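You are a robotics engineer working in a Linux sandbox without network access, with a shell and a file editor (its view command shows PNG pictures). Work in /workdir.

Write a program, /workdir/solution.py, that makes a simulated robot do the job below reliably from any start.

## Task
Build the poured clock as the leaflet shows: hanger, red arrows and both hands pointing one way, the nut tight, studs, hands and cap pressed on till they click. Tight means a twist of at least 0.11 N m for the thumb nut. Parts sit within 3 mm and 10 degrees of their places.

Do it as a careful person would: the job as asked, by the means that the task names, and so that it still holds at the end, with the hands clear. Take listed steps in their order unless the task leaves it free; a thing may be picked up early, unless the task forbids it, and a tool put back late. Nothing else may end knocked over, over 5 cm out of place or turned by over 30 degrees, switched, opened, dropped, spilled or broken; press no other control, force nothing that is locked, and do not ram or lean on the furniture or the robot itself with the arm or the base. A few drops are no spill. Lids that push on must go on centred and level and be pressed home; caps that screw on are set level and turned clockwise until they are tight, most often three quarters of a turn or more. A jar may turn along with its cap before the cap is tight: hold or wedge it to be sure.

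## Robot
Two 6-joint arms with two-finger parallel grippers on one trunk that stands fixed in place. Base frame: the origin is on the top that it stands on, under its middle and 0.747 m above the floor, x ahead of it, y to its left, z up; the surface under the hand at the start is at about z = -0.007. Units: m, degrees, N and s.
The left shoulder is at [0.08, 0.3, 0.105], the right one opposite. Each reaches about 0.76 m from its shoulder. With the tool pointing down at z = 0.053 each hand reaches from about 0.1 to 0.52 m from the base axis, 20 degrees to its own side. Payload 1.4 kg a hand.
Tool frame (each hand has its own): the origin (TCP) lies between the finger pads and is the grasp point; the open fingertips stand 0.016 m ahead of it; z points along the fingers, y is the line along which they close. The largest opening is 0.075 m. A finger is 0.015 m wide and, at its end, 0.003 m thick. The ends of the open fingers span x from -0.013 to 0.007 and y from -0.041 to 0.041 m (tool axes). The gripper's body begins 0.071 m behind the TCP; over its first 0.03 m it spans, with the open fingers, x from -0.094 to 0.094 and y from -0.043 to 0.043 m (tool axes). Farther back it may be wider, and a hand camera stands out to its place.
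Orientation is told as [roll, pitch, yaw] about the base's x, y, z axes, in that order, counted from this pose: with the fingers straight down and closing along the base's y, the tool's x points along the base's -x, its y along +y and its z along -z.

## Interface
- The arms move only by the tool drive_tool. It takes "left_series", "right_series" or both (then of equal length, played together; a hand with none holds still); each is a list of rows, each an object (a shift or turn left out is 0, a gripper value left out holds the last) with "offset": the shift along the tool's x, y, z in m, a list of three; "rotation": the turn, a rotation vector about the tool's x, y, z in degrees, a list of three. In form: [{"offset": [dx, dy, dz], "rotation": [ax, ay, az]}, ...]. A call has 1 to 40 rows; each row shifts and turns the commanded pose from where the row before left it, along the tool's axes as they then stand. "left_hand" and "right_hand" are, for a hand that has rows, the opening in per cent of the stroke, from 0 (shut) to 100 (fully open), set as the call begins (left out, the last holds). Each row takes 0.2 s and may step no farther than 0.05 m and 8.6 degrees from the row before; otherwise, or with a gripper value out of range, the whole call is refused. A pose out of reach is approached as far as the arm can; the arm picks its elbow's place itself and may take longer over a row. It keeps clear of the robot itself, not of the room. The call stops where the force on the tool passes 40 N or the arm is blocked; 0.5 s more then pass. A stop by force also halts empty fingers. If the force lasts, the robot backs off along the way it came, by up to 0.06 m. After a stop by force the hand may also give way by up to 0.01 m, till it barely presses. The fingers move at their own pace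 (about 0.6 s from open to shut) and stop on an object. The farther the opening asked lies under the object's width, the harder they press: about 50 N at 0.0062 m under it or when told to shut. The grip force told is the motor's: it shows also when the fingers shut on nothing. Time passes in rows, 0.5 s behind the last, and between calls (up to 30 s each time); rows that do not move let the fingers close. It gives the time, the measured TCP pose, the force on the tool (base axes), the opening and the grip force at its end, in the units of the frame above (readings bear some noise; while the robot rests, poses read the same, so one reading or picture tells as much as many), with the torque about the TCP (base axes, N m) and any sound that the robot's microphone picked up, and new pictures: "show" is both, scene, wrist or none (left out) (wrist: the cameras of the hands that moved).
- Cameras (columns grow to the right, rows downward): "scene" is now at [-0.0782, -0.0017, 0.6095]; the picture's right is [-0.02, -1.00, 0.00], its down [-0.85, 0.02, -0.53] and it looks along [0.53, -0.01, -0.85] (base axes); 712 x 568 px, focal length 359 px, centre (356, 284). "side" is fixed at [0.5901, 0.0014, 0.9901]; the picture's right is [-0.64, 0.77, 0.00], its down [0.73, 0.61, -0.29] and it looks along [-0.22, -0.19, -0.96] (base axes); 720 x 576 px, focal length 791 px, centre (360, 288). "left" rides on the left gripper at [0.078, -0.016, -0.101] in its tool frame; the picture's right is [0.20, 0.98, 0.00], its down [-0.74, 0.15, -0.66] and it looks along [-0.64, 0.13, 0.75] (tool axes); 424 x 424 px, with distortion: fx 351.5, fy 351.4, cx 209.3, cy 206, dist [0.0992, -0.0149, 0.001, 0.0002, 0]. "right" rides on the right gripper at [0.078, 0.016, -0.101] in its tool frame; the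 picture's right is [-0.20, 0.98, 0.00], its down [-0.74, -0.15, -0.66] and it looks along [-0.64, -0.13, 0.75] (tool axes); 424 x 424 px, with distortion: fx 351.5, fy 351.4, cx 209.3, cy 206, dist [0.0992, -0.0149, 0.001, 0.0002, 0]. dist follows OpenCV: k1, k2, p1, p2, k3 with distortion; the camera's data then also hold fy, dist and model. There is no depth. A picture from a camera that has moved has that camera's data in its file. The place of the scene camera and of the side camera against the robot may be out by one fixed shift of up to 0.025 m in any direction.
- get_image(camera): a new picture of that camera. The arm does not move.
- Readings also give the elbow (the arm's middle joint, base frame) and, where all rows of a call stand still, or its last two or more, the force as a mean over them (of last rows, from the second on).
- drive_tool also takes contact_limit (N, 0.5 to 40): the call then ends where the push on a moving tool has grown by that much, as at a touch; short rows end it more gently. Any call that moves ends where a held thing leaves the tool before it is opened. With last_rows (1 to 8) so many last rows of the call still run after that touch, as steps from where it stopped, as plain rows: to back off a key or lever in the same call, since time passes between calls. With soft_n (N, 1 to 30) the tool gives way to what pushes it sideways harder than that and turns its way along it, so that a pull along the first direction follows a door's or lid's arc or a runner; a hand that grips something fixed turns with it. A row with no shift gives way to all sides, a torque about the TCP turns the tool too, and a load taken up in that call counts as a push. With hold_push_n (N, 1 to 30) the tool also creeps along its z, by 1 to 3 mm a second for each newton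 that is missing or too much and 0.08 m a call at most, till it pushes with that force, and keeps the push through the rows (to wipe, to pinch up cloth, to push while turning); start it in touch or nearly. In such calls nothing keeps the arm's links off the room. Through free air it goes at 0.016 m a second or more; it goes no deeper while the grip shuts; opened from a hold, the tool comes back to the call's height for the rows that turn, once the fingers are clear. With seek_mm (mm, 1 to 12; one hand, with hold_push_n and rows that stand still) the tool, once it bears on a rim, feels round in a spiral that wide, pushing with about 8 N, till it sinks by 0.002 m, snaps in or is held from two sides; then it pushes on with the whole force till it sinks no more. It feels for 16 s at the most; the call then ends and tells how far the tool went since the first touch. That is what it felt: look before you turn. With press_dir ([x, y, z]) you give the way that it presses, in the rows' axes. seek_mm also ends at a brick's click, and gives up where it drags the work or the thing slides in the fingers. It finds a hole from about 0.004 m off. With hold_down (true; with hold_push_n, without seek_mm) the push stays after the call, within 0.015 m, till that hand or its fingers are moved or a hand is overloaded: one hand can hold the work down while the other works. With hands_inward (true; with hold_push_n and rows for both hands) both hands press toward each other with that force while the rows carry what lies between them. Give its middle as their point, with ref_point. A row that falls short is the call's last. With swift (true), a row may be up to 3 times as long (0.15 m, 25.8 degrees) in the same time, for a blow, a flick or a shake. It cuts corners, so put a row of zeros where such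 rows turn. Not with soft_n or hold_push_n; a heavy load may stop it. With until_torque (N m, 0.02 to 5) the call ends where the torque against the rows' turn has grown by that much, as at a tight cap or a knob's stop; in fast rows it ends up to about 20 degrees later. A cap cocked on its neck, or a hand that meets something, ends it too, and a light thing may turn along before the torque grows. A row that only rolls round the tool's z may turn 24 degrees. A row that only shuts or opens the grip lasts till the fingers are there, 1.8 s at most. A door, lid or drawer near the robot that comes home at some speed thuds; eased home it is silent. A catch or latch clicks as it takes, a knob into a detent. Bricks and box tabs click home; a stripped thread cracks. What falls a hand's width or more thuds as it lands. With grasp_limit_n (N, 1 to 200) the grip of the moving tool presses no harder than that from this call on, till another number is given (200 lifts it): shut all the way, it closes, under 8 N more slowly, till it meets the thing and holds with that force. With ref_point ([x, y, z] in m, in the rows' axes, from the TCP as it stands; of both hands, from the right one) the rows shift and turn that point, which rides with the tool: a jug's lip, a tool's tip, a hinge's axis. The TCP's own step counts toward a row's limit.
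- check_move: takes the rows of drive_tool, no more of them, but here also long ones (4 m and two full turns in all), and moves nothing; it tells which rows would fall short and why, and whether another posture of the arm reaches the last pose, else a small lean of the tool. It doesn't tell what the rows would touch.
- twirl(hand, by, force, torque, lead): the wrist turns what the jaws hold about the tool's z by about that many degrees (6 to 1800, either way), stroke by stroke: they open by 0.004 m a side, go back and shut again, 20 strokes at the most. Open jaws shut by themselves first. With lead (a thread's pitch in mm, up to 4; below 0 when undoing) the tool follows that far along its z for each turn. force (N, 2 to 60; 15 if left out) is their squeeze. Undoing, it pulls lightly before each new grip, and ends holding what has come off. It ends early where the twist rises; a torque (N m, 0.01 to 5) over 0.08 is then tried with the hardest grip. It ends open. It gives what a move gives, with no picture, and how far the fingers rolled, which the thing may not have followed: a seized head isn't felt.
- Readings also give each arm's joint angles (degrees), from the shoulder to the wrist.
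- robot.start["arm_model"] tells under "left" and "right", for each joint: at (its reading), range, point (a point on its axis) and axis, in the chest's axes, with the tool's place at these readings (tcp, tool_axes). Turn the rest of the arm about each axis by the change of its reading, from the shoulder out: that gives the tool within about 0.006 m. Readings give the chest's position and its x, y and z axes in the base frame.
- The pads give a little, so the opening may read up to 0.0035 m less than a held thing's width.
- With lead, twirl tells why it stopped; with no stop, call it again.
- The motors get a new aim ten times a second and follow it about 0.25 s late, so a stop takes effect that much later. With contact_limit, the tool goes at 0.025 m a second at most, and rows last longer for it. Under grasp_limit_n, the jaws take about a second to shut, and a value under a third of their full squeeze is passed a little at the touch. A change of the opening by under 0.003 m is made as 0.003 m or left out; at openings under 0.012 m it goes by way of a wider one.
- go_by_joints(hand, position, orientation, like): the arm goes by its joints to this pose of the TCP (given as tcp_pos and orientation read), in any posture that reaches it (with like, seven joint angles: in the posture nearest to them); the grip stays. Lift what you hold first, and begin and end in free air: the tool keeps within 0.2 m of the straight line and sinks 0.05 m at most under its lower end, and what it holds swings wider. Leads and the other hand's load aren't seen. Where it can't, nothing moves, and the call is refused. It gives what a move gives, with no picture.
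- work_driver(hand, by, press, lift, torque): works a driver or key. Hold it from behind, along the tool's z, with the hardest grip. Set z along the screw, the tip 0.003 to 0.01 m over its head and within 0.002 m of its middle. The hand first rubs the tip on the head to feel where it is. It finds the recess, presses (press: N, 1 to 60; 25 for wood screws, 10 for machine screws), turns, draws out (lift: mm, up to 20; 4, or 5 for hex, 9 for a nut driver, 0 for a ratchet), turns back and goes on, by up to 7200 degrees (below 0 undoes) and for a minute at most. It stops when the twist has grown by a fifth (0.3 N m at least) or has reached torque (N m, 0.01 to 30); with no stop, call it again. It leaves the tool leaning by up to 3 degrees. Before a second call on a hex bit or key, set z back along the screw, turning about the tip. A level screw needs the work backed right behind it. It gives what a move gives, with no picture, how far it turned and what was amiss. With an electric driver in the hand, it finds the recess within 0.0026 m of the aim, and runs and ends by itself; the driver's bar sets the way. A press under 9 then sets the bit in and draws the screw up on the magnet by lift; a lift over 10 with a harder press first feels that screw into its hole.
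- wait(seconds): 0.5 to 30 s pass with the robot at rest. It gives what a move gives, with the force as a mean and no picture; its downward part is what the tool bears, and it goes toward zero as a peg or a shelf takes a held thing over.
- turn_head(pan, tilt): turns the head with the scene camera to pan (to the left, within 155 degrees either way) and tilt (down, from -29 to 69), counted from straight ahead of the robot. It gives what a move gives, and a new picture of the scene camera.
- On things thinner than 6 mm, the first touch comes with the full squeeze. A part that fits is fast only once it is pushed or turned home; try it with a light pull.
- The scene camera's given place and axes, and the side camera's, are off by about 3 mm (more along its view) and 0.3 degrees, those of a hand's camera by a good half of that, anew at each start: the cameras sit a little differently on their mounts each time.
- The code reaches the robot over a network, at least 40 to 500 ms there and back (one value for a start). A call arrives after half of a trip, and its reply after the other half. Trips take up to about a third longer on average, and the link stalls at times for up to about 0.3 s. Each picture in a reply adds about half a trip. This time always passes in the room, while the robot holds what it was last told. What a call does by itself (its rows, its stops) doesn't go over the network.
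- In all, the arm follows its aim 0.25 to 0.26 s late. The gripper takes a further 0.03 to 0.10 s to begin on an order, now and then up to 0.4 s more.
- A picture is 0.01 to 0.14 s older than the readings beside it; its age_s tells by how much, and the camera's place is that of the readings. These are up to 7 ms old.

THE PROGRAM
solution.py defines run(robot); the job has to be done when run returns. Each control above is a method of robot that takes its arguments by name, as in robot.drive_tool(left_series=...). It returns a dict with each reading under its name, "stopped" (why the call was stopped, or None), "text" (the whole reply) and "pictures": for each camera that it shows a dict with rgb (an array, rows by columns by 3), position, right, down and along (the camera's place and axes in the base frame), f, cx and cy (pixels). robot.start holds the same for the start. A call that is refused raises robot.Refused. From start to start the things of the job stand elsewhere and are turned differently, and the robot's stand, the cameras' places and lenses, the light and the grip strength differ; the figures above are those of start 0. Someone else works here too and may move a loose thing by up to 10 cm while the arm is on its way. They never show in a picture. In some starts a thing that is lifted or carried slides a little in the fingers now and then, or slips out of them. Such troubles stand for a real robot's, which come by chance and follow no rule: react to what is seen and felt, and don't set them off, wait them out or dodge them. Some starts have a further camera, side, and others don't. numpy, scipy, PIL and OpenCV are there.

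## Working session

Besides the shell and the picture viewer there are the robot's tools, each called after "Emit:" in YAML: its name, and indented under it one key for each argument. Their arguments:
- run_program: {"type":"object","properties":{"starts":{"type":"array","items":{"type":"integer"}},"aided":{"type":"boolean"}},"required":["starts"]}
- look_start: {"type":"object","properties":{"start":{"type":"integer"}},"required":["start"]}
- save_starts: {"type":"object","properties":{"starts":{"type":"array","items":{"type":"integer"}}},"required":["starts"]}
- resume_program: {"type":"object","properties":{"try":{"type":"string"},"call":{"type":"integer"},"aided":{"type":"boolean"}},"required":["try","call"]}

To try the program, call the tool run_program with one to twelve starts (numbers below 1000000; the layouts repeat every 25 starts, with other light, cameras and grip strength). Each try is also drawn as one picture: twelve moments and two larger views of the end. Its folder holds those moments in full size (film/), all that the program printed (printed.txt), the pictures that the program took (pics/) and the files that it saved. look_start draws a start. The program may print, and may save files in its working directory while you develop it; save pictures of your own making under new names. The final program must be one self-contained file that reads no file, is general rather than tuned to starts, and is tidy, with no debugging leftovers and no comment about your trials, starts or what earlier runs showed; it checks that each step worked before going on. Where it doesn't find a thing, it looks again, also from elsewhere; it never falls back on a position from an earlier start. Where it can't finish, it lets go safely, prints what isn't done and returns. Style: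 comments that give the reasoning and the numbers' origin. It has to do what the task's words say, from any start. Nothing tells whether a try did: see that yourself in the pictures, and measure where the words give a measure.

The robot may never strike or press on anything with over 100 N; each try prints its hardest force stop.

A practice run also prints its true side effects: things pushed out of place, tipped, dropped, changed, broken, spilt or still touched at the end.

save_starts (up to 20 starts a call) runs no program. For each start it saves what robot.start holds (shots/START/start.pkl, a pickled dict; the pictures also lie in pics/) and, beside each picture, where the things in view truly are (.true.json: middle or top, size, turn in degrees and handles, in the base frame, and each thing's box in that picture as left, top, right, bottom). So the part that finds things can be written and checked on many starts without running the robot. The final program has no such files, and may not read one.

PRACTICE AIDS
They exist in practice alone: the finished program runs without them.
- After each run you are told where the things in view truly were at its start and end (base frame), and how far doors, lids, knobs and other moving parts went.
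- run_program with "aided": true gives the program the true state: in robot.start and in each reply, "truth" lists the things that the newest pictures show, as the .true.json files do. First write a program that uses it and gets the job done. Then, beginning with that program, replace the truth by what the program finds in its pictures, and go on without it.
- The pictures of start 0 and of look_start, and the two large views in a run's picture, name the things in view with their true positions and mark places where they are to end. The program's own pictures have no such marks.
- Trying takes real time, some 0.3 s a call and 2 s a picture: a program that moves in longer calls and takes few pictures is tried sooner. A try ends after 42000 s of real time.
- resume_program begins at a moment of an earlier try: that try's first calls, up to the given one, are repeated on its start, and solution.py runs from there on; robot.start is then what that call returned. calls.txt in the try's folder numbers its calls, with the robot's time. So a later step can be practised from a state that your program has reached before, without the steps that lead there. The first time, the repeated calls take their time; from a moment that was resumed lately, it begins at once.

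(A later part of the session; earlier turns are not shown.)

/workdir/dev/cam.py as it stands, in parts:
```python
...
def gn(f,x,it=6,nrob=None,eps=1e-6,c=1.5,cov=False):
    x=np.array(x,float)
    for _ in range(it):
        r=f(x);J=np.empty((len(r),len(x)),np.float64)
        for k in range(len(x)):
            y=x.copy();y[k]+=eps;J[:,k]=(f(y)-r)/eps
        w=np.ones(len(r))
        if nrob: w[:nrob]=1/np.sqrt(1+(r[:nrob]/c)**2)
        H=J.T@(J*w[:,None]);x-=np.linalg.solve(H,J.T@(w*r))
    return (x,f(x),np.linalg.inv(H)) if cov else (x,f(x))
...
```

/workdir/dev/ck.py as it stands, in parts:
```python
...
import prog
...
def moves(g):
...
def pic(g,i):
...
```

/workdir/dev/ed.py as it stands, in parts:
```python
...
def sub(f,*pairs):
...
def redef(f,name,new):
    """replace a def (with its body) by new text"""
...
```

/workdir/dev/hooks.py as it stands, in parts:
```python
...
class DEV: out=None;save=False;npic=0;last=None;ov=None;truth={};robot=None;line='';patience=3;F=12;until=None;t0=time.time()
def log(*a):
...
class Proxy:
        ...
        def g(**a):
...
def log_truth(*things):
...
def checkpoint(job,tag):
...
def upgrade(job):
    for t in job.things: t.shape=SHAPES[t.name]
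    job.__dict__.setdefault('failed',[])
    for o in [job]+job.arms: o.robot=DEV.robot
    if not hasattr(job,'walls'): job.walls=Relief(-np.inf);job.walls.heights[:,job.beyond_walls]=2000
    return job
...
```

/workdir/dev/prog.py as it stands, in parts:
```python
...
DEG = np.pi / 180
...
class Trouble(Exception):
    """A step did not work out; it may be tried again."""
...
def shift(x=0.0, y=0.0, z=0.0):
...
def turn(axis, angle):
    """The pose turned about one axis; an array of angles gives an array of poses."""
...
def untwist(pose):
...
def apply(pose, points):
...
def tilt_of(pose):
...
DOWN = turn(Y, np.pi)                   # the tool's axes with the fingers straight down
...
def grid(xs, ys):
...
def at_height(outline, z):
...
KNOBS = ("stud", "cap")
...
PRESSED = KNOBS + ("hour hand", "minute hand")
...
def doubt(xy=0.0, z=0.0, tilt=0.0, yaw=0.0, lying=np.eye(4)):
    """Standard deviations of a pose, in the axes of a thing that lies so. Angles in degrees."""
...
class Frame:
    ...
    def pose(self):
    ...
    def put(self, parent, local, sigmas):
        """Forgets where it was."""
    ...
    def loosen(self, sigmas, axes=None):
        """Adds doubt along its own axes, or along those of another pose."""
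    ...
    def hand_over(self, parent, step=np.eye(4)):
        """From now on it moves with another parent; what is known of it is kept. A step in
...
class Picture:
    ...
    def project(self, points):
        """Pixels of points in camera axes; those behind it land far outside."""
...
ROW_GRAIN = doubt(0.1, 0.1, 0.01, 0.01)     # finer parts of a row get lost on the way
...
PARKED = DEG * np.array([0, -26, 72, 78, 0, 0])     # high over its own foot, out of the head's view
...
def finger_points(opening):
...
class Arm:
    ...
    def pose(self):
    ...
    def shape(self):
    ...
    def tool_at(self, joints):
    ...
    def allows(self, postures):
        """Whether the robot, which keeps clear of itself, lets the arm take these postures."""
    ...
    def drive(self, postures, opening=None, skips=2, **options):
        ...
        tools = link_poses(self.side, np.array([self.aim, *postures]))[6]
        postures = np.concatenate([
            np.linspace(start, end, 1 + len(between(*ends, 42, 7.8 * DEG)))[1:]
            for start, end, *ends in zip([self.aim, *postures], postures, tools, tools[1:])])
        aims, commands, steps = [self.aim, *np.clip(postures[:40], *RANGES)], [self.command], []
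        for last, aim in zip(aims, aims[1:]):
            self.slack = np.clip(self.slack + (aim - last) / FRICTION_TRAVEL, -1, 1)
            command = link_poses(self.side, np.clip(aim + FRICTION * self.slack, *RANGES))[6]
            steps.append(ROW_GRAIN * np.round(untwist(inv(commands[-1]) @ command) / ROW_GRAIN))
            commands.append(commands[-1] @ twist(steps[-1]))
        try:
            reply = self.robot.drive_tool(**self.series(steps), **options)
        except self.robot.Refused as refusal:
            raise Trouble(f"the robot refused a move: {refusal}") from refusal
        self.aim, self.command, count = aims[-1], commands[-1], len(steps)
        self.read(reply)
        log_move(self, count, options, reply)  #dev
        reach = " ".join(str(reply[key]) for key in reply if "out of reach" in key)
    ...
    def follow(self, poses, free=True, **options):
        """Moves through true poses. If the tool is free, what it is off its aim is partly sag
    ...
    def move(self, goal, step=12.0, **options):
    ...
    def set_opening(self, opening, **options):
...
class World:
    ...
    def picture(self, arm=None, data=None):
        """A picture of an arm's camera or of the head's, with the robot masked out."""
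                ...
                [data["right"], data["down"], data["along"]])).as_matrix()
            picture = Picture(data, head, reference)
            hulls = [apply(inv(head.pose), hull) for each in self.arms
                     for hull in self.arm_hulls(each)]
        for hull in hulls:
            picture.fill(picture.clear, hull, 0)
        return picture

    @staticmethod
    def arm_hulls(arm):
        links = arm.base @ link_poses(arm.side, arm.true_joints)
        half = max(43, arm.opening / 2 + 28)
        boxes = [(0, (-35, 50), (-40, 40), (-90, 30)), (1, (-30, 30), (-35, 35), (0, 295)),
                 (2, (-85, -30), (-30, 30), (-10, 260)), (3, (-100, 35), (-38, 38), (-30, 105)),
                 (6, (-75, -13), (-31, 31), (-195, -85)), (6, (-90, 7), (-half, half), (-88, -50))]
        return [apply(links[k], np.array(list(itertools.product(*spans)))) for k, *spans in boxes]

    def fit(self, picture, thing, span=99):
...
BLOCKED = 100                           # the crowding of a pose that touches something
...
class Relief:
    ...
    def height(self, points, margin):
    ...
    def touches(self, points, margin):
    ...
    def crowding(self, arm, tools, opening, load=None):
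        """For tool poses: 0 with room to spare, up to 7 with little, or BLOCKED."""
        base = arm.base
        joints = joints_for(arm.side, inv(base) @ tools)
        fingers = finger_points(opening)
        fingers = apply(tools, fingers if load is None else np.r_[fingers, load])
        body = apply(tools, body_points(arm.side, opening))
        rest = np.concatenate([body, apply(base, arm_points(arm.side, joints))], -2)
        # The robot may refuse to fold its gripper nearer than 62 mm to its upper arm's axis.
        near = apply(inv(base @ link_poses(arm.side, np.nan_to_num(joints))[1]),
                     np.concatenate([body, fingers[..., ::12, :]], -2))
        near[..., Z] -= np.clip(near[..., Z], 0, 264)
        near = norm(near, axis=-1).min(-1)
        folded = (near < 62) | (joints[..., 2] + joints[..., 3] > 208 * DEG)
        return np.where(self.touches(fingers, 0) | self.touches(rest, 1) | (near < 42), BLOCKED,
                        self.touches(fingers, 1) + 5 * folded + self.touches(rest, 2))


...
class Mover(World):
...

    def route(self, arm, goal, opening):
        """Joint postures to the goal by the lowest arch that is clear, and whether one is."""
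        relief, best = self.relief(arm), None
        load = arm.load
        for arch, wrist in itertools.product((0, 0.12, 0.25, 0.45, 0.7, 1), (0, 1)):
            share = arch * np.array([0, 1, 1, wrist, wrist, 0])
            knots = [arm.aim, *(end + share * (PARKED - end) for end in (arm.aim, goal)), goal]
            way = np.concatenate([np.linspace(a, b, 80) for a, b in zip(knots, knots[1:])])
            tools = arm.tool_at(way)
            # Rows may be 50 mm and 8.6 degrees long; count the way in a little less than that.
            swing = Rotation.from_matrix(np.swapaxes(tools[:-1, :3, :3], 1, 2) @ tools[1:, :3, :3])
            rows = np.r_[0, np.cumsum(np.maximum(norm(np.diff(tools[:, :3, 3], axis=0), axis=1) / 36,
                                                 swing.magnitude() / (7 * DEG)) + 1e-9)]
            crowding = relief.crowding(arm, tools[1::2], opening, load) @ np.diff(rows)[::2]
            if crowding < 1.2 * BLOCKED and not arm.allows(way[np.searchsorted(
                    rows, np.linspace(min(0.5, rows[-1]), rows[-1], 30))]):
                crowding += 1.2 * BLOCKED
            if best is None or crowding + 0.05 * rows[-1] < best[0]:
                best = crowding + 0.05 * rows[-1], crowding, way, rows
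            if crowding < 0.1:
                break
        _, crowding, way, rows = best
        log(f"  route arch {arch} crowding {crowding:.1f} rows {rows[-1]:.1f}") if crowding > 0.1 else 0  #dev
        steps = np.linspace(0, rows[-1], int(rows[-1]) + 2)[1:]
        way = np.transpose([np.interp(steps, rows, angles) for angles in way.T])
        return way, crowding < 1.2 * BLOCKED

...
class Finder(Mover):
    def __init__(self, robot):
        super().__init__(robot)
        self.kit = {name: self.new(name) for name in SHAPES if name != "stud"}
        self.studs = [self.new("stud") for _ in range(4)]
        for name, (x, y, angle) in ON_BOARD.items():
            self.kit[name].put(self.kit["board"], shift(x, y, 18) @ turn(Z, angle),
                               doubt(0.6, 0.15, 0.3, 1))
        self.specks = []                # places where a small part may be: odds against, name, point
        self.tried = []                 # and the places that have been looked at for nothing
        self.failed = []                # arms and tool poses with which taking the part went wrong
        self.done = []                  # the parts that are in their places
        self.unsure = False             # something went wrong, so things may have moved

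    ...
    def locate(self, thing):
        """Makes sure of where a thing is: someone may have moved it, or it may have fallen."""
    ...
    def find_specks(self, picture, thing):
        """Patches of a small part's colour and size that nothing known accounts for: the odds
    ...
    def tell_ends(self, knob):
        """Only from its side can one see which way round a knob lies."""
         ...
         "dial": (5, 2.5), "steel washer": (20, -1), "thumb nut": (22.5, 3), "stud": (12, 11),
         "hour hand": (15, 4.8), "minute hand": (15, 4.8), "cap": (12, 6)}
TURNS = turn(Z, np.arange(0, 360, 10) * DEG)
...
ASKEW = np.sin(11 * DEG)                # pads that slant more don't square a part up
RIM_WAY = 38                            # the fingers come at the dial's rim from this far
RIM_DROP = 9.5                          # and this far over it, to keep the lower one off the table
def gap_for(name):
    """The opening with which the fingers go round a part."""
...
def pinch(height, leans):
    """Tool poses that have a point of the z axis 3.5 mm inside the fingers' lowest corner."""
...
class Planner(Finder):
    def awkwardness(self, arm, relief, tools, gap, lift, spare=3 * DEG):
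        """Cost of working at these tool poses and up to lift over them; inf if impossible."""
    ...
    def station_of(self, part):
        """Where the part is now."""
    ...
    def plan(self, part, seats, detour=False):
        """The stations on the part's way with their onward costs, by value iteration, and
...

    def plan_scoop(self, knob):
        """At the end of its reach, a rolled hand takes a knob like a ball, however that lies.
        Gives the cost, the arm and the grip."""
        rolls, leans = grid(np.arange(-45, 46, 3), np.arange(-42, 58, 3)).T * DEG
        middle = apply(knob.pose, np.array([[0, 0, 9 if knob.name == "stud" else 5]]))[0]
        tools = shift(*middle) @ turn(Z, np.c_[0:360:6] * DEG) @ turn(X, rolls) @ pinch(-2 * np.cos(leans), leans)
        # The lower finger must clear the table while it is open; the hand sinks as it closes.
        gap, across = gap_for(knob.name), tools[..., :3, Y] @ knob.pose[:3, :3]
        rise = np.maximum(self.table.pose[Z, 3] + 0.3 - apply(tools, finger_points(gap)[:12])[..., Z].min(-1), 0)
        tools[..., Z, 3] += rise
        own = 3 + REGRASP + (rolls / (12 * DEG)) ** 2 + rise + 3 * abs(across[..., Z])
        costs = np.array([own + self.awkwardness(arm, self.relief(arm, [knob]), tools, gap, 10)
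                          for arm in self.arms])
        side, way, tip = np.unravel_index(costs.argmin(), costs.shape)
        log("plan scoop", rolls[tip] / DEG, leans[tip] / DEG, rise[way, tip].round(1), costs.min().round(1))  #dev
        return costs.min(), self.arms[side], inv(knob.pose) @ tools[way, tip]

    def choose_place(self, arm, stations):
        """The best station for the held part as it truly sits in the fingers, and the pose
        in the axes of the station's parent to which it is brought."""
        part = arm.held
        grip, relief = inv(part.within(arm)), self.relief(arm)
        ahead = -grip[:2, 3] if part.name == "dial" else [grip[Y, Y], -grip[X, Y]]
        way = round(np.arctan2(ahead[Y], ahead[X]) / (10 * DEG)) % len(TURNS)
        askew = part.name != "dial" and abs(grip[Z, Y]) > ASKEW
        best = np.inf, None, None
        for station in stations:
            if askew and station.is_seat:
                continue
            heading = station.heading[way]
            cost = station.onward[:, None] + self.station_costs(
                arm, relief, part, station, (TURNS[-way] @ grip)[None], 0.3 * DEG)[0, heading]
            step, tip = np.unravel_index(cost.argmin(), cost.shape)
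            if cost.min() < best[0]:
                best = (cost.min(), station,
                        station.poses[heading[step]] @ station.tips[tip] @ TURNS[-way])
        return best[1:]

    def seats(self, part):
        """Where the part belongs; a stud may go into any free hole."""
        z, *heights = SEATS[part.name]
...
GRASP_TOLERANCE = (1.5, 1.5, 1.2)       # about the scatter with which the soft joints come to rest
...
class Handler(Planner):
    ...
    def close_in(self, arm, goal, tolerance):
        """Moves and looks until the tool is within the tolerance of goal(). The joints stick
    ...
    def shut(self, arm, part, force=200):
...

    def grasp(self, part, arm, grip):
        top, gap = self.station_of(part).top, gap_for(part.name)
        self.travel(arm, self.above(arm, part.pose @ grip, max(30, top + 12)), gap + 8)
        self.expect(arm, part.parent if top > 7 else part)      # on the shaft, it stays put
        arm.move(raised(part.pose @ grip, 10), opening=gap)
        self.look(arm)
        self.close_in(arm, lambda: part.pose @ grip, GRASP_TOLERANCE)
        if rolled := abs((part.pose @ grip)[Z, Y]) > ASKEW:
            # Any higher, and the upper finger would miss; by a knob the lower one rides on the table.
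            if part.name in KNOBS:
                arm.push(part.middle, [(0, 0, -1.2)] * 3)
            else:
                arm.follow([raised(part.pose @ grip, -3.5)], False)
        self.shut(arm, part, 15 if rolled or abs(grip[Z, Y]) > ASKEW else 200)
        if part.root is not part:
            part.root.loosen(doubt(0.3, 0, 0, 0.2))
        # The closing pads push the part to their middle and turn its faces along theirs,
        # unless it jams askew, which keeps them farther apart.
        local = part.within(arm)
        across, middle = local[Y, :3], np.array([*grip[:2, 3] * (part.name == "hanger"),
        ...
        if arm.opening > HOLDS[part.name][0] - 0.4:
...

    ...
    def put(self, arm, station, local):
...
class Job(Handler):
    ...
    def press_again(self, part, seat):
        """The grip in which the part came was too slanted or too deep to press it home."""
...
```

```bash
cd /workdir/dev; cat ../src/c_belief.py | sed -n 45,111p; grep -n -A14 "^def resting_poses" ../src/*.py; ./G 070_start42 "plan scoop" "refused" cpmt stud | cut -c1-200 | tail -32
```

```text
    def __init__(self, belief, parent, local, sigmas):
        self.belief, self.parent, self.local = belief, parent, local
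        self.index = belief.add(sigmas)

    def state(self):
        """The pose in base axes and its twist for a change of each unknown."""
        if self.parent:
            base, slopes = self.parent.state()
        else:
            base, slopes = np.eye(4), np.zeros((6, len(self.belief.mean)))
        error = self.belief.mean[self.index]
        slopes[:, self.index] = adjoint(base @ self.local @ shift(*error[:3]))
        return base @ self.local @ twist(error), slopes

    @property
    def pose(self):
        return self.state()[0]

    def seen_from(self, other):
        """The pose in the other's axes, with the slopes in its own."""
        (pose, slopes), (base, base_slopes) = self.state(), other.state()
        return inv(base) @ pose, adjoint(inv(pose)) @ (slopes - base_slopes)

    def within(self, other):
        return inv(other.pose) @ self.pose

    def put(self, parent, local, sigmas):
        """Forgets where it was."""
        self.parent, self.local = parent, local
        self.belief.fade(self.index, 0, sigmas)

    def loosen(self, sigmas, axes=None):
        """Adds doubt along its own axes, or along those of another pose."""
        modes = adjoint(np.eye(4) if axes is None else inv(self.pose) @ axes) * sigmas
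        self.belief.cov = self.belief.cov.copy()
        self.belief.cov[np.ix_(self.index, self.index)] += modes @ modes.T

    def hand_over(self, parent, step=np.eye(4)):
        """From now on it moves with another parent; what is known of it is kept. A step in
        its own axes corrects a pose that was taken for a look-alike."""
        local, slopes = self.seen_from(parent)
        self.parent, self.local = parent, local @ step
        change = np.eye(len(self.belief.mean))
        change[self.index] = adjoint(inv(step)) @ slopes
        self.belief.cov = change @ self.belief.cov @ change.T
        self.belief.mean = self.belief.mean.copy()
        self.belief.mean[self.index] = 0


class Thing(Frame):
    def __init__(self, belief, name, shape):
        super().__init__(belief, None, np.eye(4), doubt())
        self.name, self.shape = name, shape

    @property
    def middle(self):
        return apply(self.pose, self.shape.middle[None])[0]

    @property
    def root(self):
        """The lowest thing of the pile that this one is part of."""
        return self.parent.root if isinstance(self.parent, Thing) else self

    def rests_on(self, other):
        parent = self.parent
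        return parent is other or isinstance(parent, Thing) and parent.rests_on(other)
../src/b_shapes.py:255:def resting_poses(thing):
../src/b_shapes.py-256-    """How a thing can rest on a level face: upright, and a knob also on its side or head."""
../src/b_shapes.py-257-    if thing.name not in KNOBS:
../src/b_shapes.py-258-        return [np.eye(4)]
../src/b_shapes.py-259-    height = thing.shape.corners[:, Z].max()
../src/b_shapes.py-260-    return [np.eye(4), shift(z=6) @ turn(Y, np.pi / 2) @ shift(z=-height / 2),
../src/b_shapes.py-261-            shift(z=height) @ turn(Y, np.pi)]
p173:stud!(37 .49 m0.2) stud!(44 .61 m0.9) stud!(45 .56 m1.3) stud(39 .97 m2.8) stud(43 .98 m0.6) stud(43 .98 m2.4) stud!(41 .34 m1.9) stud!(41 .54 m0.8) stud!(42 .45 m2.2) stud!(43 .49 m0.7) stud(43 
c480 r 13r at [207.2 61.3 42.8] lag [-1.2 -0.9 2.4] F [0 1 0] op 75 
p174:stud!(43 .47 m1.8) stud!(37 .51 m1.4) stud!(39 .46 m0.6) stud!(45 .38 m1.4) stud(43 1.00 m1.7) stud(44 1.00 m1.8) stud!(38 .55 m2.1) stud!(36 .44 m2.6) stud!(34 .46 m2.6) stud!(38 .55 m2.2) stud!
stud [239 67 -1] yaw 2 tilt 92 | est [237.1 68.2 2.4] yaw 97.1 tilt 89.9
stud [239 67 -1] yaw 2 tilt 92 | est [237.1 68.2 2.4] yaw 97.1 tilt 89.9
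== put stud call 481 real 1186s
c483 r 9r at [252 72.3 35.8] lag [-1.1 -0.1 -1.9] F [-1 -2 -0] op 75 
p175:stud!(38 .37 m1.7) stud!(51 .53 m2.5) stud!(51 .53 m2.2) stud!(46 .33 m1.9) stud(48 .92 m1.6) stud(49 .88 m3.6) stud!(49 .51 m2) stud!(48 .60 m0.5) stud!(46 .54 m1.8) stud!(48 .52 m1.3) stud!(46 
stud [239 67 -1] yaw 2 tilt 92 | est [235.6 66.4 2.4] yaw 91.4 tilt 90
c486 r 16r at [264.8 -301.5 377.9] lag [-1.8 -1.6 -0.1] F [-0 1 -4] op 75
plan stud left lean 60 way 0 tip 2 cost 9.2 pick 0.7 19 stations
c490 l 20r at [239 78.3 41.9] lag [-4.2 1.7 -0.3] F [0 1 1] op 31.4 
p176:stud(41 .95 m1.4) stud(42 .98 m0.8)
c492 l 3r at [237.7 78 21.3] lag [-3.5 2.2 0] F [1 1 2] op 23.4 
p177:stud(45 1.00 m0.7)
c494 l 2r at [235.9 79 11.2] lag [-1.5 2.1 -0.2] F [0 2 2] op 23.6
p178:stud(47 1.00 m0.5) miss [1.0 0.4 1.1]
c496 l 3r at [236.5 79.2 11.4] lag [-0.7 1.8 2.2] F [0 1 -0] op 10.4 {'grasp_limit_n': 200, 'left_hand': 0}
c499 l 5r at [236.9 78.8 36.6] lag [-0.2 0.6 4.4] F [0 0 -0] op 10.4
p179:stud(41 .93 m0.7)
in hand [-0.99 1.41 0.43 7.33 -0.15 -0.26]
stud [238 66 24] yaw -5 tilt 92 | est [235.5 65.2 26.6] yaw 84.6 tilt 90.3
== held stud call 500 real 1206s
c504 l 28r at [438.7 -141.5 72.3] lag [-3 0.7 -1.8] F [-0 0 0] op 10.4
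p180:stud(42 .88 m0.3) stud!(34 .82 m1.5) stud!(34 .79 m2.1)
c506 l 3r at [437.7 -140.9 58.9] lag [-3.4 -0 -2.5] F [1 -0 1] op 10.4
p181:stud(41 .93 m0.5) stud(32 .91 m0.5) stud(32 .91 m0.3) miss [-1.2 0.4 0.3]
c508 l 5r at [438.2 -141 53.3] lag [-3.6 0.2 -5.7] F [1 1 1] op 10.4
p182:stud!(31 .74 m2.6) stud(31 .97 m2.4) stud(34 .88 m0.4) [-0.8 0.6 3.6]
c510 l 13r at [437.6 -142.3 50.4] lag [-17.7 17.4 -38.6] F [2 -2 5] op 10.4 ~
p183:stud!(33 .61 m0.6) stud!(33 .85 m3.3) stud(28 .89 m0.3) [0.9 0.2 0.7]
TROUBLE the robot refused a move: row 1 steps farther than a row can; nothing moved
```

```bash
cd /workdir/dev; grep -n "plan scoop\|TROUBLE" -B1 ../runs/070_start{42,71,90}/log.txt | grep "plan\|TROU" | cut -c9-130;  ./G 070_start42 "plan scoop" "TROUBLE the fin" cpmt stud | cut -c1-160 | tail -14
```

```text
070_start42/log.txt-548-plan stud right lean 44 way 33 tip 0 cost 4.1 pick 2.5 2 stations
070_start42/log.txt:549:plan scoop 3.0 45.0 0.0 10.2
070_start42/log.txt-592-plan stud right lean 48 way 0 tip 0 cost 6.1 pick 2.7 1 stations
070_start42/log.txt:593:plan scoop -6.0 48.0 0.0 11.1
070_start42/log.txt:611:TROUBLE the fingers did not close on the stud
070_start42/log.txt-625-plan stud left lean 40 way 0 tip 0 cost inf pick inf 19 stations
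070_start42/log.txt:626:plan scoop 24.0 45.0 4.4 20.5
070_start42/log.txt:696:TROUBLE the robot refused a move: row 1 steps farther than a row can; nothing moved
070_start71/log.txt-668-plan stud left lean 40 way 0 tip 0 cost inf pick inf 9 stations
070_start71/log.txt:669:plan scoop 24.0 51.0 1.4 17.0
070_start71/log.txt-748-plan stud left lean 40 way 0 tip 0 cost inf pick inf 8 stations
070_start71/log.txt:749:plan scoop 33.0 42.0 2.9 22.7
070_start71/log.txt:1061:TROUBLE the fingers did not close on the minute hand
070_start71/log.txt-1089-plan minute hand left lean 40 way 0 tip 0 cost inf pick inf 7 stations
070_start71/log.txt:1090:TROUBLE no hand can take the minute hand
070_start71/log.txt-1100-plan minute hand left lean 40 way 0 tip 0 cost inf pick inf 7 stations
070_start71/log.txt:1101:TROUBLE no hand can take the minute hand
070_start71/log.txt-1111-plan minute hand left lean 40 way 0 tip 0 cost inf pick inf 7 stations
070_start71/log.txt:1112:TROUBLE no hand can take the minute hand
070_start90/log.txt-679-plan stud left lean 40 way 0 tip 0 cost inf pick inf 22 stations
070_start90/log.txt:680:TROUBLE no hand can take the stud
070_start90/log.txt-735-plan stud left lean 40 way 0 tip 0 cost inf pick inf 9 stations
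070_start90/log.txt:736:plan scoop -36.0 45.0 3.5 24.8
070_start90/log.txt-811-plan stud left lean 40 way 0 tip 0 cost inf pick inf 8 stations
070_start90/log.txt:812:plan scoop 21.0 45.0 0.8 16.2
c425 r 13r at [700.3 -479 53] lag [-1.3 -0.9 -5.9] F [5 -1 1] op 30.6 
p156:stud(47 .96 m1.9)
c427 r 3r at [702.2 -478.4 27.8] lag [1.4 -1.1 -3.6] F [-2 1 -0] op 22.6 
p157:stud(49 .98 m1.5)
c429 r 2r at [703.3 -480.3 16.1] lag [1.9 0.1 5.6] F [5 -2 -0] op 22.6
p158:stud!(52 .63 m1.9) stud!(44 .75 m1.4) miss [2.5 0.8 5.1]
c431 r 2r at [707 -477.9 25.9] lag [-0.4 -1 -1.4] F [-7 3 -1] op 22.6
p159:stud(50 .92 m0.9) stud(50 .82 m0.8) miss [-2.6 -0.0 -6.9]
c433 r 2r at [704.5 -478.8 16.6] lag [0.4 -1 4.1] F [3 -1 -0] op 22.6
p160:stud!(50 .68 m1.2) stud!(45 .69 m1) miss [0.2 -1.0 3.3]
c435 r 2r at [704.9 -478.9 19.9] lag [-0.2 -1 -0.4] F [-2 -0 -0] op 22.6
p161:stud(50 .80 m1.2) stud!(46 .78 m1) miss [-0.1 -0.2 0.1]
c437 r 3r at [704.4 -479.5 19.4] lag [-0.6 -1.3 -0.1] F [-0 1 -1] op 0 {'grasp_limit_n': 200, 'right_hand': 0}
TROUBLE the fingers did not close on the stud
```

```bash
cd /workdir/dev; ./E mo.py 4 340 070_start42:157:215,135,80 :158:215,135,80 :159:215,135,80 :161:215,135,80; sed -n 672,700p ../runs/070_start90/log.txt | grep -v "^  c\|^   p" | cut -c1-160; sed -n 612,626p ../runs/070_start42/log.txt | grep TRUE
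```

```text
   stroke 2360 2 height -0.1 drift 0.1
   TRUE thumb nut [ 446. -168.   40.] z [36. 44.] yaw -101.0 tilt 0 | est [ 448.9 -163.7   38.4] yaw -0.9 tilt 0.3
   TRUE dial [ 445. -168.   32.] z [30. 35.] yaw -131.0 tilt 0 | est [ 448.4 -164.2   30.5] yaw -131.0 tilt 0.1
   TRUE stud [ 625. -486.   12.] z [ 5. 18.] yaw 173.0 tilt 0 | est [ 639.7 -497.1    1. ] yaw 85.5 tilt 90.0
plan stud left lean 40 way 0 tip 0 cost inf pick inf 22 stations
TROUBLE no hand can take the stud
== trouble call 600 real 1324s cpu 70s
   TRUE stud [ 625. -486.   12.] z [ 5. 18.] yaw 173.0 tilt 0 | est [ 627.1 -482.7    9.4] yaw -0.0 tilt 0.2
plan stud right lean 40 way 34 tip 0 cost 1.8 pick 0.7 4 stations
   miss [ 0.57 -0.13 -0.29]
   TRUE stud [ 731. -476.   -1.] z [-10.   7.] yaw -98.0 tilt 92 | est [ 734.4 -478.9    2.4] yaw 169.1 tilt 90.0
   TRUE stud [ 731. -476.   -1.] z [-10.   7.] yaw -98.0 tilt 92 | est [ 732.3 -482.3    2.4] yaw 159.1 tilt 90.0
```

View /workdir/v/a.png

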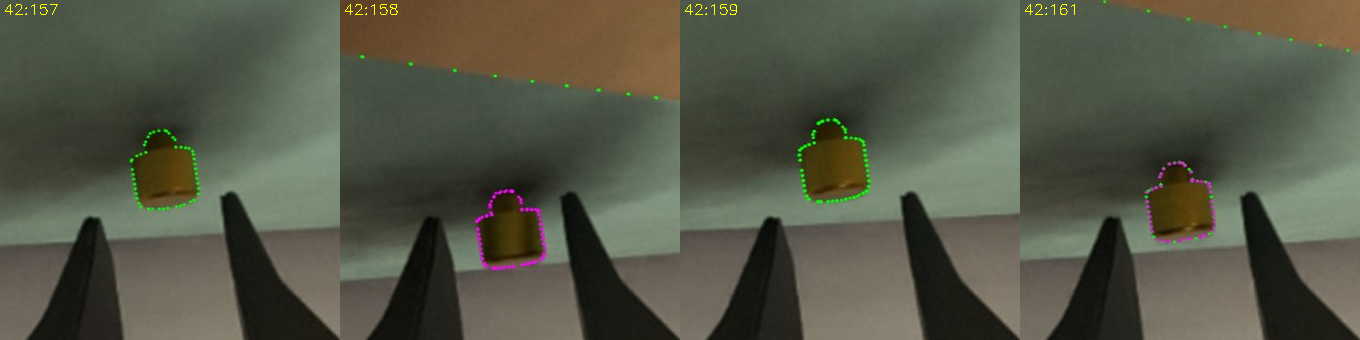

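```bash
cd /workdir/dev; ./E <<'X'
from ed import *
redef('i_planning.py','plan_scoop','''    def plan_scoop(self, knob):
        """Far out, the camera looks so flatly that it tells a knob's distance poorly, and the
        hand may have to roll to reach it. So the knob is taken like a ball, however it lies, with
        the lower finger down at its foot. Gives the arm and the grip, if there is one."""
        rolls, leans = grid(np.arange(-45, 46, 3), np.arange(-42, 58, 3)).T * DEG
        middle = apply(knob.pose, np.array([[0, 0, 9 if knob.name == "stud" else 5]]))[0]
        tools = shift(*middle) @ turn(Z, np.c_[0:360:6] * DEG) @ turn(X, rolls) @ pinch(0, leans)
        gap, foot = gap_for(knob.name), apply(knob.pose, knob.shape.corners)[:, Z].min()
        rise = foot + 1.3 - apply(tools, finger_points(gap)[:12])[..., Z].min(-1)
        tools[..., Z, 3] += rise
        # The pads widen backward, so too far is better than too short.
        tools[..., :2, 3] += tools[..., :2, Z] * np.clip(1 - rise / 2, 1, 3)[..., None]
        own = (rolls / (12 * DEG)) ** 2 + rise + 3 * abs(tools[..., :3, Y] @ knob.pose[:3, Z])
        costs = np.array([own + self.awkwardness(arm, self.relief(arm, [knob]), tools, gap, 10)
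                          for arm in self.arms])
        side, way, tip = np.unravel_index(costs.argmin(), costs.shape)
        log("plan scoop", rolls[tip] / DEG, leans[tip] / DEG, rise[way, tip].round(1), costs.min().round(1))  #dev
        return costs.min() < np.inf and (self.arms[side], inv(knob.pose) @ tools[way, tip])

    def plan_pull(self, part):
        """The arm, its grip on the board's middle bar, and the clear way along the table that
        brings a part on the board nearest to it."""
        board = self.kit["board"]
        arm = min(self.arms, key=lambda arm: norm(part.pose[:2, 3] - arm.axis))
        inward = arm.axis - part.pose[:2, 3]
        others = self.relief(arm, [thing for thing in self.things if thing.root is board])
        top = apply(board.pose, at_height(grid(range(-90, 91, 10), range(-110, 111, 10)), 6))
        lengths, angles = grid(np.linspace(0, MOST_PULL, 6), np.arange(-60, 61, 15) * DEG).T
        ways = lengths[:, None] * turn(Z, angles + np.arctan2(inward[Y], inward[X]))[:, :3, X]
        touching = top[:, Z] < others.height(top + ways[:, None], 1)
        gains = lengths * np.cos(angles) * (touching <= touching[0]).all(1)
        way = ways[gains.argmax()]
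        grips = np.concatenate([shift(x, -30) @ TURNS[side] @ pinch(14.5, np.r_[-40:60:4] * DEG)
                                for x in (-60, -20, 20, 60) for side in (0, 18)])
        tools, gap = board.pose @ grips, gap_for(board.name)
        cost = (self.awkwardness(arm, self.relief(arm), tools, gap, 15)
                + self.awkwardness(arm, others, shift(*way) @ tools, gap, 15))
        log("plan pull", way, gains.max(), cost.min())  #dev
        return gains.max() > 10 and cost.min() < np.inf and (arm, grips[cost.argmin()], way)
''')
sub('i_planning.py','''"cap": (12, 6)}''','''"cap": (12, 6), "board": (24, 14.5)}''',
'''RIM_WAY = 38 ''','''FAR = 655                               # from an arm's axis, where the usual grips grow unsure
MOST_PULL = 42                          # the board may end 50 mm out of place
RIM_WAY = 38 ''')
sub('j_handling.py','''    def grasp(self, part, arm, grip):
        top, gap = self.station_of(part).top, gap_for(part.name)
''','''    def reach_round(self, part, arm, grip):
        top, gap = self.station_of(part).top, gap_for(part.name)
''',
'''        self.close_in(arm, lambda: part.pose @ grip, GRASP_TOLERANCE)
''','''        self.close_in(arm, lambda: part.pose @ grip, GRASP_TOLERANCE)

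    def grasp(self, part, arm, grip):
        self.reach_round(part, arm, grip)
''',
'''    @staticmethod
    def rocking(dial):''','''    def pull_board(self, arm, grip, way):
        """Slides the board along the table, slowly, as the clock hands lie loose on it."""
        board = self.kit["board"]
        self.reach_round(board, arm, grip)
        self.shut(arm, board, 7)
        self.pulled, start = True, arm.pose
        arm.move(shift(*way) @ start, 2.5, free=False, opening=0, grasp_limit_n=25)
        board.hand_over(self.table, shift(*(inv(board.pose) @ (arm.pose - start))[:2, 3]))
        board.loosen(doubt(3, 0, 0, 3))
        arm.restart_aim()
        arm.set_opening(gap_for(board.name))
        self.rise(arm, 15)
        self.locate(board)

    @staticmethod
    def rocking(dial):''')
sub('j_handling.py','''        arm.restart_aim()
''','''        arm.follow([arm.pose], False)           # else the arm would spring on as it lets go
''')
sub('h_search.py','''        self.unsure = False ''','''        self.pulled = False             # the board has been pulled nearer
        self.unsure = False ''')
redef('k_job.py','carry','''    def pick_up(self, part, seats):
        """Takes the part. Gives the stations of its way, or None if it has to be taken anew."""
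        if abs(part.pose[Z, Z]) < 0.5:
            self.tell_ends(part)
        stations, cost, arm, grip = self.plan(part, seats)
        awkward = cost == np.inf or part.name != "dial" and abs(grip[Z, Y]) > ASKEW
        if awkward and part.parent is self.kit["board"] and not self.pulled and (pull := self.plan_pull(part)):
            self.pull_board(*pull)
            return self.pick_up(part, seats)
        far = all(norm(part.middle[:2] - each.axis) > FAR - 100 * awkward for each in self.arms)
        if far and part.name in KNOBS and (scoop := self.plan_scoop(part)):
            (arm, grip), awkward = scoop, True
        elif cost == np.inf:
            raise Trouble(f"no hand can take the {part.name}")
        self.failed.append((arm, part.pose @ grip))
        (self.take_dial if part.name == "dial" else self.take)(part, arm, grip)
        self.failed.clear()
        log_truth(part), checkpoint(self, "held " + part.name)  #dev
        return None if awkward else stations

    def carry(self, part, regrasp):
        """Brings the part to its seat, or one station nearer to it. With regrasp, a part that
        is in a hand already is set down first."""
        seats = self.seats(part)
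        if isinstance(part.parent, Arm):
            stations = None if regrasp else seats
        else:
            stations = self.pick_up(part, seats)
        arm = part.parent
        station, local = self.choose_place(
            arm, stations or self.plan(part, seats, detour=True)[0][len(seats):])
        if not station:
            station, local = self.choose_place(arm, self.plan(part, seats, detour=True)[0])
        self.put(arm, station, local)
        if station.is_seat and part.name in PRESSED and part not in self.done:
            self.press_again(part, station)
        log_truth(part), checkpoint(self, "put " + part.name)  #dev
''')
sub('e_arm.py','''            steps.append(ROW_GRAIN * np.round(untwist(inv(commands[-1]) @ command) / ROW_GRAIN))
''','''            step = untwist(inv(commands[-1]) @ command)
            step /= max(1, norm(step[:3]) / 49, norm(step[3:]) / (8.5 * DEG))   # the next row catches up
            steps.append(ROW_GRAIN * np.round(step / ROW_GRAIN))
''')
sub('g_motion.py','''        """For tool poses: 0 with room to spare, up to 7 with little, or BLOCKED."""''','''        """For tool poses: 0 with room to spare, under 8 with little, or BLOCKED."""''',
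'''                        self.touches(fingers, 1) + 5 * folded + self.touches(rest, 2))''',
'''                        self.touches(fingers, 1) + 0.4 * self.touches(fingers, 2)
                        + self.touches(rest, 2) + 5 * folded)''')
redef('g_motion.py','route','''    def route(self, arm, goal, opening):
        """Joint postures to the goal by a low arch that has room, and whether that is clear."""
        relief, load, offers = self.relief(arm), arm.load, []
        for arch, wrist in itertools.product((0, 0.12, 0.25, 0.45, 0.7, 1), (0, 1)):
            share = arch * np.array([0, 1, 1, wrist, wrist, 0])
            knots = [arm.aim, *(end + share * (PARKED - end) for end in (arm.aim, goal)), goal]
            way = np.concatenate([np.linspace(a, b, 80) for a, b in zip(knots, knots[1:])])
            tools = arm.tool_at(way)
            # Rows may be 50 mm and 8.6 degrees long; count the way in a little less than that.
            swing = Rotation.from_matrix(np.swapaxes(tools[:-1, :3, :3], 1, 2) @ tools[1:, :3, :3])
            rows = np.r_[0, np.cumsum(np.maximum(norm(np.diff(tools[:, :3, 3], axis=0), axis=1) / 36,
                                                 swing.magnitude() / (7 * DEG)) + 1e-9)]
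            crowding = relief.crowding(arm, tools[1::2], opening, load) @ np.diff(rows)[::2]
            offers.append((crowding, way, rows))
            if not crowding and not self.is_near_robot(tools):
                break
        offers.sort(key=lambda offer: offer[0] + 0.025 * offer[2][-1])
        allowed = ((crowding, way, rows) for crowding, way, rows in offers if crowding < 1.2 * BLOCKED
                   and arm.allows(way[np.searchsorted(rows, np.linspace(min(0.5, rows[-1]), rows[-1], 30))]))
        crowding, way, rows = (clear := next(allowed, None)) or offers[0]
        log(f"  route crowding {crowding:.1f} rows {rows[-1]:.1f}") if crowding > 0.3 else 0  #dev
        steps = np.linspace(0, rows[-1], int(rows[-1]) + 2)[1:]
        return np.transpose([np.interp(steps, rows, angles) for angles in way.T]), bool(clear)
'''.replace('''            if not crowding and not self.is_near_robot(tools):
                break
''',''))
X
sed -i "s/job.__dict__.setdefault('failed',\[\])/job.__dict__.setdefault('pulled',False)/" hooks.py; python build.py run; ./E <<'X'
from ck import *
import prog,sys
prog.DEV.out=sys.stdout
R='070_start38';M=moves(R)
j,arm,d=pic(R,15);h=j.kit['hour hand'];P=apply(h.pose,np.r_[h.shape.corners,np.c_[np.zeros(8),np.linspace(0,40,8),np.ones(8)]])
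arm.aim=M[35]['aim'];t0=time.time();way,ok=j.route(arm,M[37]['aim'],75);print(time.time()-t0,len(way),ok)
for q in np.r_[[arm.aim],way[:5]]: print(arm.tool_at(q)[:3,3].round(),norm(apply(arm.tool_at(q),finger_points(75))[:,None]-P,axis=-1).min().round())
for r,n in (('070_start71',1008),('070_start91',539)):
    j=load(r,n);a,g,w=j.plan_pull(j.kit['minute hand']);print(g[:3,3],tilt_of(g@DOWN)/DEG)
X
echo "070_start71 1008" > resume.txt
```

```text
0.09739947319030762 14 True
[ 718. -321.   39.] 24.0
[ 709. -320.   72.] 43.0
[ 698. -319.  104.] 70.0
[ 672. -325.  113.] 78.0
[ 639. -332.  111.] 85.0
[ 606. -338.  110.] 97.0
plan pull [-41.96   1.94   0.  ] 42.0 2.3502391396644784
[-62.44 -30.    27.64] 32.00000000000003
plan pull [-42.     0.59   0.  ] 42.0 2.0844661851862485
[-61.64 -30.    27.85] 28.00000000000002
```

Emit:
resume_program:
  try: "070_start71"
  call: 1008
  aided: true

```text
start 71: the program ran to its end; ended at 1429 s after 79 calls; force stops 0; side effects: none; picture: runs/071_start71/film.png
truly, at the start (base frame, m): clock holder middle [0.363, -0.21, 0.016], turned 162.0 degrees; clock movement middle [0.511, -0.464, 0.028], turned 104.0 degrees; steel hanger middle [0.658, -0.275, 0.018], turned -45.0 degrees; rubber washer middle [0.56, -0.373, 0.019], turned -135.0 degrees; poured dial middle [0.303, -0.004, 0.037], turned -127.0 degrees; steel washer middle [0.596, -0.409, 0.018], turned -135.0 degrees; thumb nut middle [0.631, -0.444, 0.021], turned -135.0 degrees; hour stud middle [0.594, -0.47, 0.006], turned 138.0 degrees; hour stud middle [0.759, -0.265, 0.006], turned 14.0 degrees; hour stud middle [0.738, -0.421, 0.006], turned 105.0 degrees; hour stud middle [0.553, -0.185, 0.006], turned -7.0 degrees; hour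 hand middle [0.717, -0.308, 0.021], turned 135.0 degrees; minute hand middle [0.742, -0.353, 0.021], turned 135.0 degrees; red cap middle [0.489, -0.279, 0.005], turned -153.0 degrees
truly, at the end (base frame, m): clock holder middle [0.363, -0.21, 0.016], turned 162.0 degrees; clock movement middle [0.367, -0.197, 0.04], turned 162.0 degrees; steel hanger middle [0.359, -0.22, 0.029], turned 160.0 degrees; rubber washer middle [0.367, -0.198, 0.031], turned -112.0 degrees; poured dial middle [0.367, -0.197, 0.035], turned 160.0 degrees; steel washer middle [0.367, -0.197, 0.038], turned -98.0 degrees; thumb nut middle [0.367, -0.197, 0.043], turned -103.0 degrees; hour stud middle [0.423, -0.217, 0.04], turned 159.0 degrees; hour stud middle [0.387, -0.141, 0.04], turned 55.0 degrees; hour stud middle [0.31, -0.177, 0.04], turned 40.0 degrees; hour stud middle [0.347, -0.254, 0.04], turned -17.0 degrees; hour hand middle [0.362, -0.213, 0.053], turned 162.0 degrees; minute hand middle [0.358, -0.226, 0.06], turned 164.0 degrees; red cap middle [0.367, -0.197, 0.069], turned -122.0 degrees
The clock is built.
```

```bash
cd /workdir/dev; R=$(ls ../runs | tail -1); echo $R; ./G $R "plan" "held min|TROUBLE" cpmt "boar|minu" | cut -c1-170 | head -40; for s in 71 91; do grep "^==" ../runs/070_start$s/log.txt | sed 's/ real.*//; s/== //; s/call //' | tr '\n' ';'; echo; done
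```

```text
071_start71
plan minute hand right lean 40 way 27 tip 2 cost 22.2 pick 20.6 1 stations
plan pull [-41.96 1.94 0] 42 2.3502391396644784
c1009 r 13r at [601.4 -333.5 55.9] lag [0.1 -1.4 -2] F [-4 -0 -2] op 42.5 
p310:boar(310 .82 m0.9) boar(309 .82 m0.3) minu(97 .79 m0.3) minu(96 .78 m0.3)
c1011 r 3r at [602.1 -332.8 36.2] lag [-1.1 -1.5 -2.7] F [-0 -0 1] op 34.7 
p311:boar(310 .75 m0.7) boar(309 .74 m0.2) minu(87 .86 m0.5)
c1013 r 2r at [602.6 -333.7 25.6] lag [-2.2 -0.7 -4.9] F [1 0 1] op 34.7
p312:boar(280 .74 m0.7) boar(284 .72 m0.5) minu(69 .80 m1.4) minu(71 .82 m1) miss [-1.5 0.5 -0.5]
c1015 r 2r at [601.5 -333.3 22.5] lag [-0.9 -0.6 2.8] F [2 1 1] op 34.7
p313:boar(275 .77 m0.8) boar(278 .73 m0.3) minu(66 .86 m1.6) miss [-0.4 0.6 2.6]
c1017 r 2r at [600.7 -333.7 22.7] lag [-0.2 -0.1 3.3] F [1 -0 -1] op 34.7
p314:boar(282 .74 m0.7) boar(282 .73 m0.2) minu(66 .88 m1.5) miss [0.5 0.6 2.5]
c1019 r 2r at [601.3 -333.1 24.4] lag [-0.1 -0.2 3.7] F [2 -0 -1] op 34.7
p315:boar(282 .73 m1.1) boar(277 .74 m0.6) minu(69 .87 m0.2) miss [0.2 0.3 1.2]
c1021 r 3r at [601.6 -332.5 25.5] lag [-1.1 -0.2 -0.4] F [-1 0 -0] op 23.9 {'grasp_limit_n': 7, 'right_hand': 0}
c1022 r 18r at [564.2 -330.1 26.3] lag [-5.2 1.1 1.2] F [-0 -1 -1] op 23.9 {'grasp_limit_n': 25, 'right_hand': 0}
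c1023 r 2r at [563.8 -329.9 26.2] lag [1.5 2.2 0.1] F [-4 -1 0] op 23.9
c1024 r 3r at [563.7 -330.4 26.6] lag [-0.2 0.9 0.4] F [-2 -0 0] op 34.7 
c1025 r 8r at [563.2 -330.5 67.3] lag [0.2 0.3 4.7] F [0 0 -1] op 34.7
c1026 r 7r at [553.2 -353.3 134.5] lag [-0.9 0.1 -1.8] F [0 -0 0] op 74.7 
p316:boar(412 .99 m0.7) minu(59 .95 m1)
plan minute hand right lean 48 way 23 tip 0 cost 5.6 pick 2.7 1 stations
c1028 r 11r at [725 -329.6 64.7] lag [0.8 0.5 -3.4] F [2 -1 0] op 34.1 
p317:minu(132 .94 m0.8) boar(47 .89 m0.5)
c1030 r 3r at [723.7 -330.2 37.5] lag [1.2 0.5 5.5] F [4 -1 2] op 26 
p318:minu(121 .88 m0.8) minu(122 .84 m0.6) boar!(103 .53 m0.6) boar!(103 .56 m0.2)
c1032 r 2r at [725.6 -328.7 32.8] lag [-0.3 -0.3 1.5] F [10 -1 0] op 26
p319:boar(125 .61 m2.1) boar(124 .63 m1.1) minu(120 .93 m1.3) miss [-0.8 -0.1 0.7]
c1034 r 3r at [724.9 -330.6 32.7] lag [-0 -0.8 -0.8] F [-2 -0 0] op 13.6 {'grasp_limit_n': 200, 'right_hand': 0}
c1035 r 6r at [724.3 -331 66.5] lag [0.3 -1.2 -2] F [-2 0 -0] op 13.6
p320:minu(108 .92 m2.8) boar(57 .79 m0.7) boar(59 .86 m0.5)
in hand [-1.39 0.21 2.32 -0.09 0.36 0.05]
minute hand [705 -350 57] yaw 136 tilt 0 | est [710.1 -351.6 55.5] yaw 135.5 tilt 1.8
== held minute hand call 1036 real 30s
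surveyed 278;held movement 287;put movement 306;held hanger 316;put hanger 333;held hanger 342;put hanger 359;held rubber washer 370;put rubber washer 387;held dial 405;put dial 427;held steel washer 441;put steel washer 456;held thumb nut 465;put thumb nut 478;held stud 606;put stud 623;held stud 640;put stud 659;held stud 680;put stud 696;held stud 713;put stud 732;held stud 743;put stud 765;held stud 786;put stud 804;held stud 965;put stud 981;held hour hand 992;put hour hand 1008;trouble 1018;trouble 1048;trouble 1056;trouble 1064;
surveyed 67;held movement 76;put movement 89;held hanger 102;put hanger 119;held rubber washer 128;put rubber washer 147;held dial 176;put dial 208;trouble 215;held steel washer 238;put steel washer 255;held thumb nut 264;put thumb nut 279;held stud 391;put stud 406;held stud 415;put stud 432;held stud 441;put stud 457;held stud 471;put stud 487;held hour hand 498;put hour hand 509;held hour hand 518;put hour hand 539;trouble 549;trouble 726;trouble 891;trouble 1056;
```

```bash
cd /workdir/dev; grep "^specks" ../runs/070_start71/log.txt | sed 's/np.float64//g; s/array//g' | cut -c1-900; grep -n "TRUE stud\|^==" ../runs/070_start71/log.txt | cut -c1-130 | sed -n '1,5p'; awk '/call 804/,/call 965/' ../runs/070_start71/log.txt | grep -n "TRUE\|stud(.*=" | sed 's/stud!([^)]*)//g; s/  */ /g; s/\(boar\|hold\|dial\|minu\|hour\|thum\|move\|cap\)!\?([^)]*)\*\?//g' | cut -c1-200
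```

```text
specks [((1.1), 'stud', ([303., -20.,  48.])), ((1.4), 'cap', ([-263., 1036.,    6.])), ((1.1), 'cap', ([-263.,  932.,    6.])), ((0.5), 'cap', ([-385.,  563.,    6.])), ((1.5), 'stud', ([ 599., -474.,    6.])), ((2.3), 'stud', ([ 685., -309.,   14.])), ((2.2), 'stud', ([ 663., -331.,   16.])), ((2.6), 'stud', ([ 596., -347.,   14.])), ((1.5), 'stud', ([ 583., -325.,   14.])), ((0.8), 'stud', ([ 559., -186.,    6.])), ((1.1), 'stud', ([310., -23.,  48.])), ((1.4), 'cap', ([ 493., -279.,    6.]))]
26:   TRUE stud [ 553. -185.    6.] z [-1. 13.] yaw -7.0 tilt 0 | est [ 557.  -183.7    4.8] yaw 0.0 tilt 0.1
52:   TRUE stud [ 759. -265.    6.] z [-1. 13.] yaw 14.0 tilt 0 | est [ 762.8 -265.2    6. ] yaw 0.0 tilt 0.0
58:   TRUE stud [ 738. -421.    6.] z [-1. 13.] yaw 105.0 tilt 0 | est [ 742.2 -422.     5.7] yaw 0.0 tilt 0.0
173:== surveyed call 278 real 270s cpu 32s
187:== held movement call 287 real 279s cpu 32s
98: p286:  stud(37 0.95 0.7 m0.5)=2.60 stud(39 0.77 0.9 m1.3)=2.21 stud(36 0.94 0.9 m0.4)=2.59
100: p287:      stud(49 0.71 0.7 m0.2)=2.51 stud(43 0.67 1.0 m2.8)=1.97 
101: TRUE stud [ 594. -470. 6.] z [-1. 13.] yaw 138.0 tilt 0 | est [ 597.5 -471. 4.4] yaw 0.0 tilt 0.0
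120: TRUE stud [ 594. -470. 30.] z [23. 37.] yaw 138.0 tilt 0 | est [ 598.1 -470.5 28.3] yaw 0.3 tilt 0.6
```

```bash
cd /workdir/dev; ./E <<'X'
from ck import *
R='070_start71';ids=[]
P=np.array([597.5,-471,5.])
for i in list(range(10,60))+list(range(236,288)):
    try: j,arm,d=pic(R,i)
    except Exception: continue
    if arm is None: continue
    p=j.picture(arm,d);c=apply(inv(p.camera.pose),P[None]);u=p.project(c)[0]
    if c[0,2]>0 and (10<u).all() and u[0]<414 and u[1]<340 and p.clear[int(u[1]),int(u[0])]:
        s=[s for s in j.studs if not s.parent]
        if not s: continue
        sp=[(round(float(o),1),q.round()) for o,q in j.find_specks(p,s[0]) if norm(q-P)<30]
        print(i,u.round(),c[0,2].round(),sp,sum(norm(t-P)<14 for t in j.tried));ids.append(f':{i}:{u[0]:.0f},{u[1]:.0f},60')
open('/tmp/ids','w').write(R+' '.join(ids[:5]+ids[-5:]))
X
./E mo.py 5 260 $(cat /tmp/ids)
```

```text
11 [252. 181.] 322.0 [(0.2, array([ 594., -470.,    6.]))] 0
15 [212. 101.] 161.0 [(0.0, array([ 596., -471.,    6.]))] 0
16 [211. 111.] 136.0 [(0.1, array([ 593., -473.,    6.]))] 0
17 [153. 291.] 261.0 [(0.1, array([ 597., -470.,    7.]))] 1
28 [151. 292.] 259.0 [(0.1, array([ 598., -469.,    7.]))] 1
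29 [212. 105.] 163.0 [(0.0, array([ 597., -472.,    7.]))] 1
30 [208. 118.] 136.0 [(0.1, array([ 594., -473.,    7.]))] 1
39 [221.  30.] 243.0 [(0.2, array([ 599., -472.,    6.]))] 2
40 [204. 107.] 163.0 [(0.0, array([ 598., -469.,    6.]))] 2
41 [211. 115.] 136.0 [(0.0, array([ 596., -472.,    6.]))] 2
241 [ 47. 128.] 478.0 [(0.7, array([ 584., -460.,    6.]))] 0
242 [ 52. 142.] 483.0 [] 0
243 [ 50. 144.] 482.0 [] 0
244 [ 39. 115.] 474.0 [(0.6, array([ 585., -459.,    6.]))] 0
247 [211. 235.] 194.0 [(0.1, array([ 597., -470.,    6.]))] 0
248 [152. 257.] 234.0 [(0.0, array([ 598., -470.,    6.]))] 0
250 [166. 185.] 179.0 [(0.2, array([ 597., -471.,    6.]))] 0
285 [164. 234.] 481.0 [(0.6, array([ 598., -473.,    6.]))] 0
286 [209. 117.] 164.0 [(0.2, array([ 597., -472.,    6.]))] 0
287 [209. 116.] 131.0 [(0.0, array([ 597., -470.,    6.]))] 0
```

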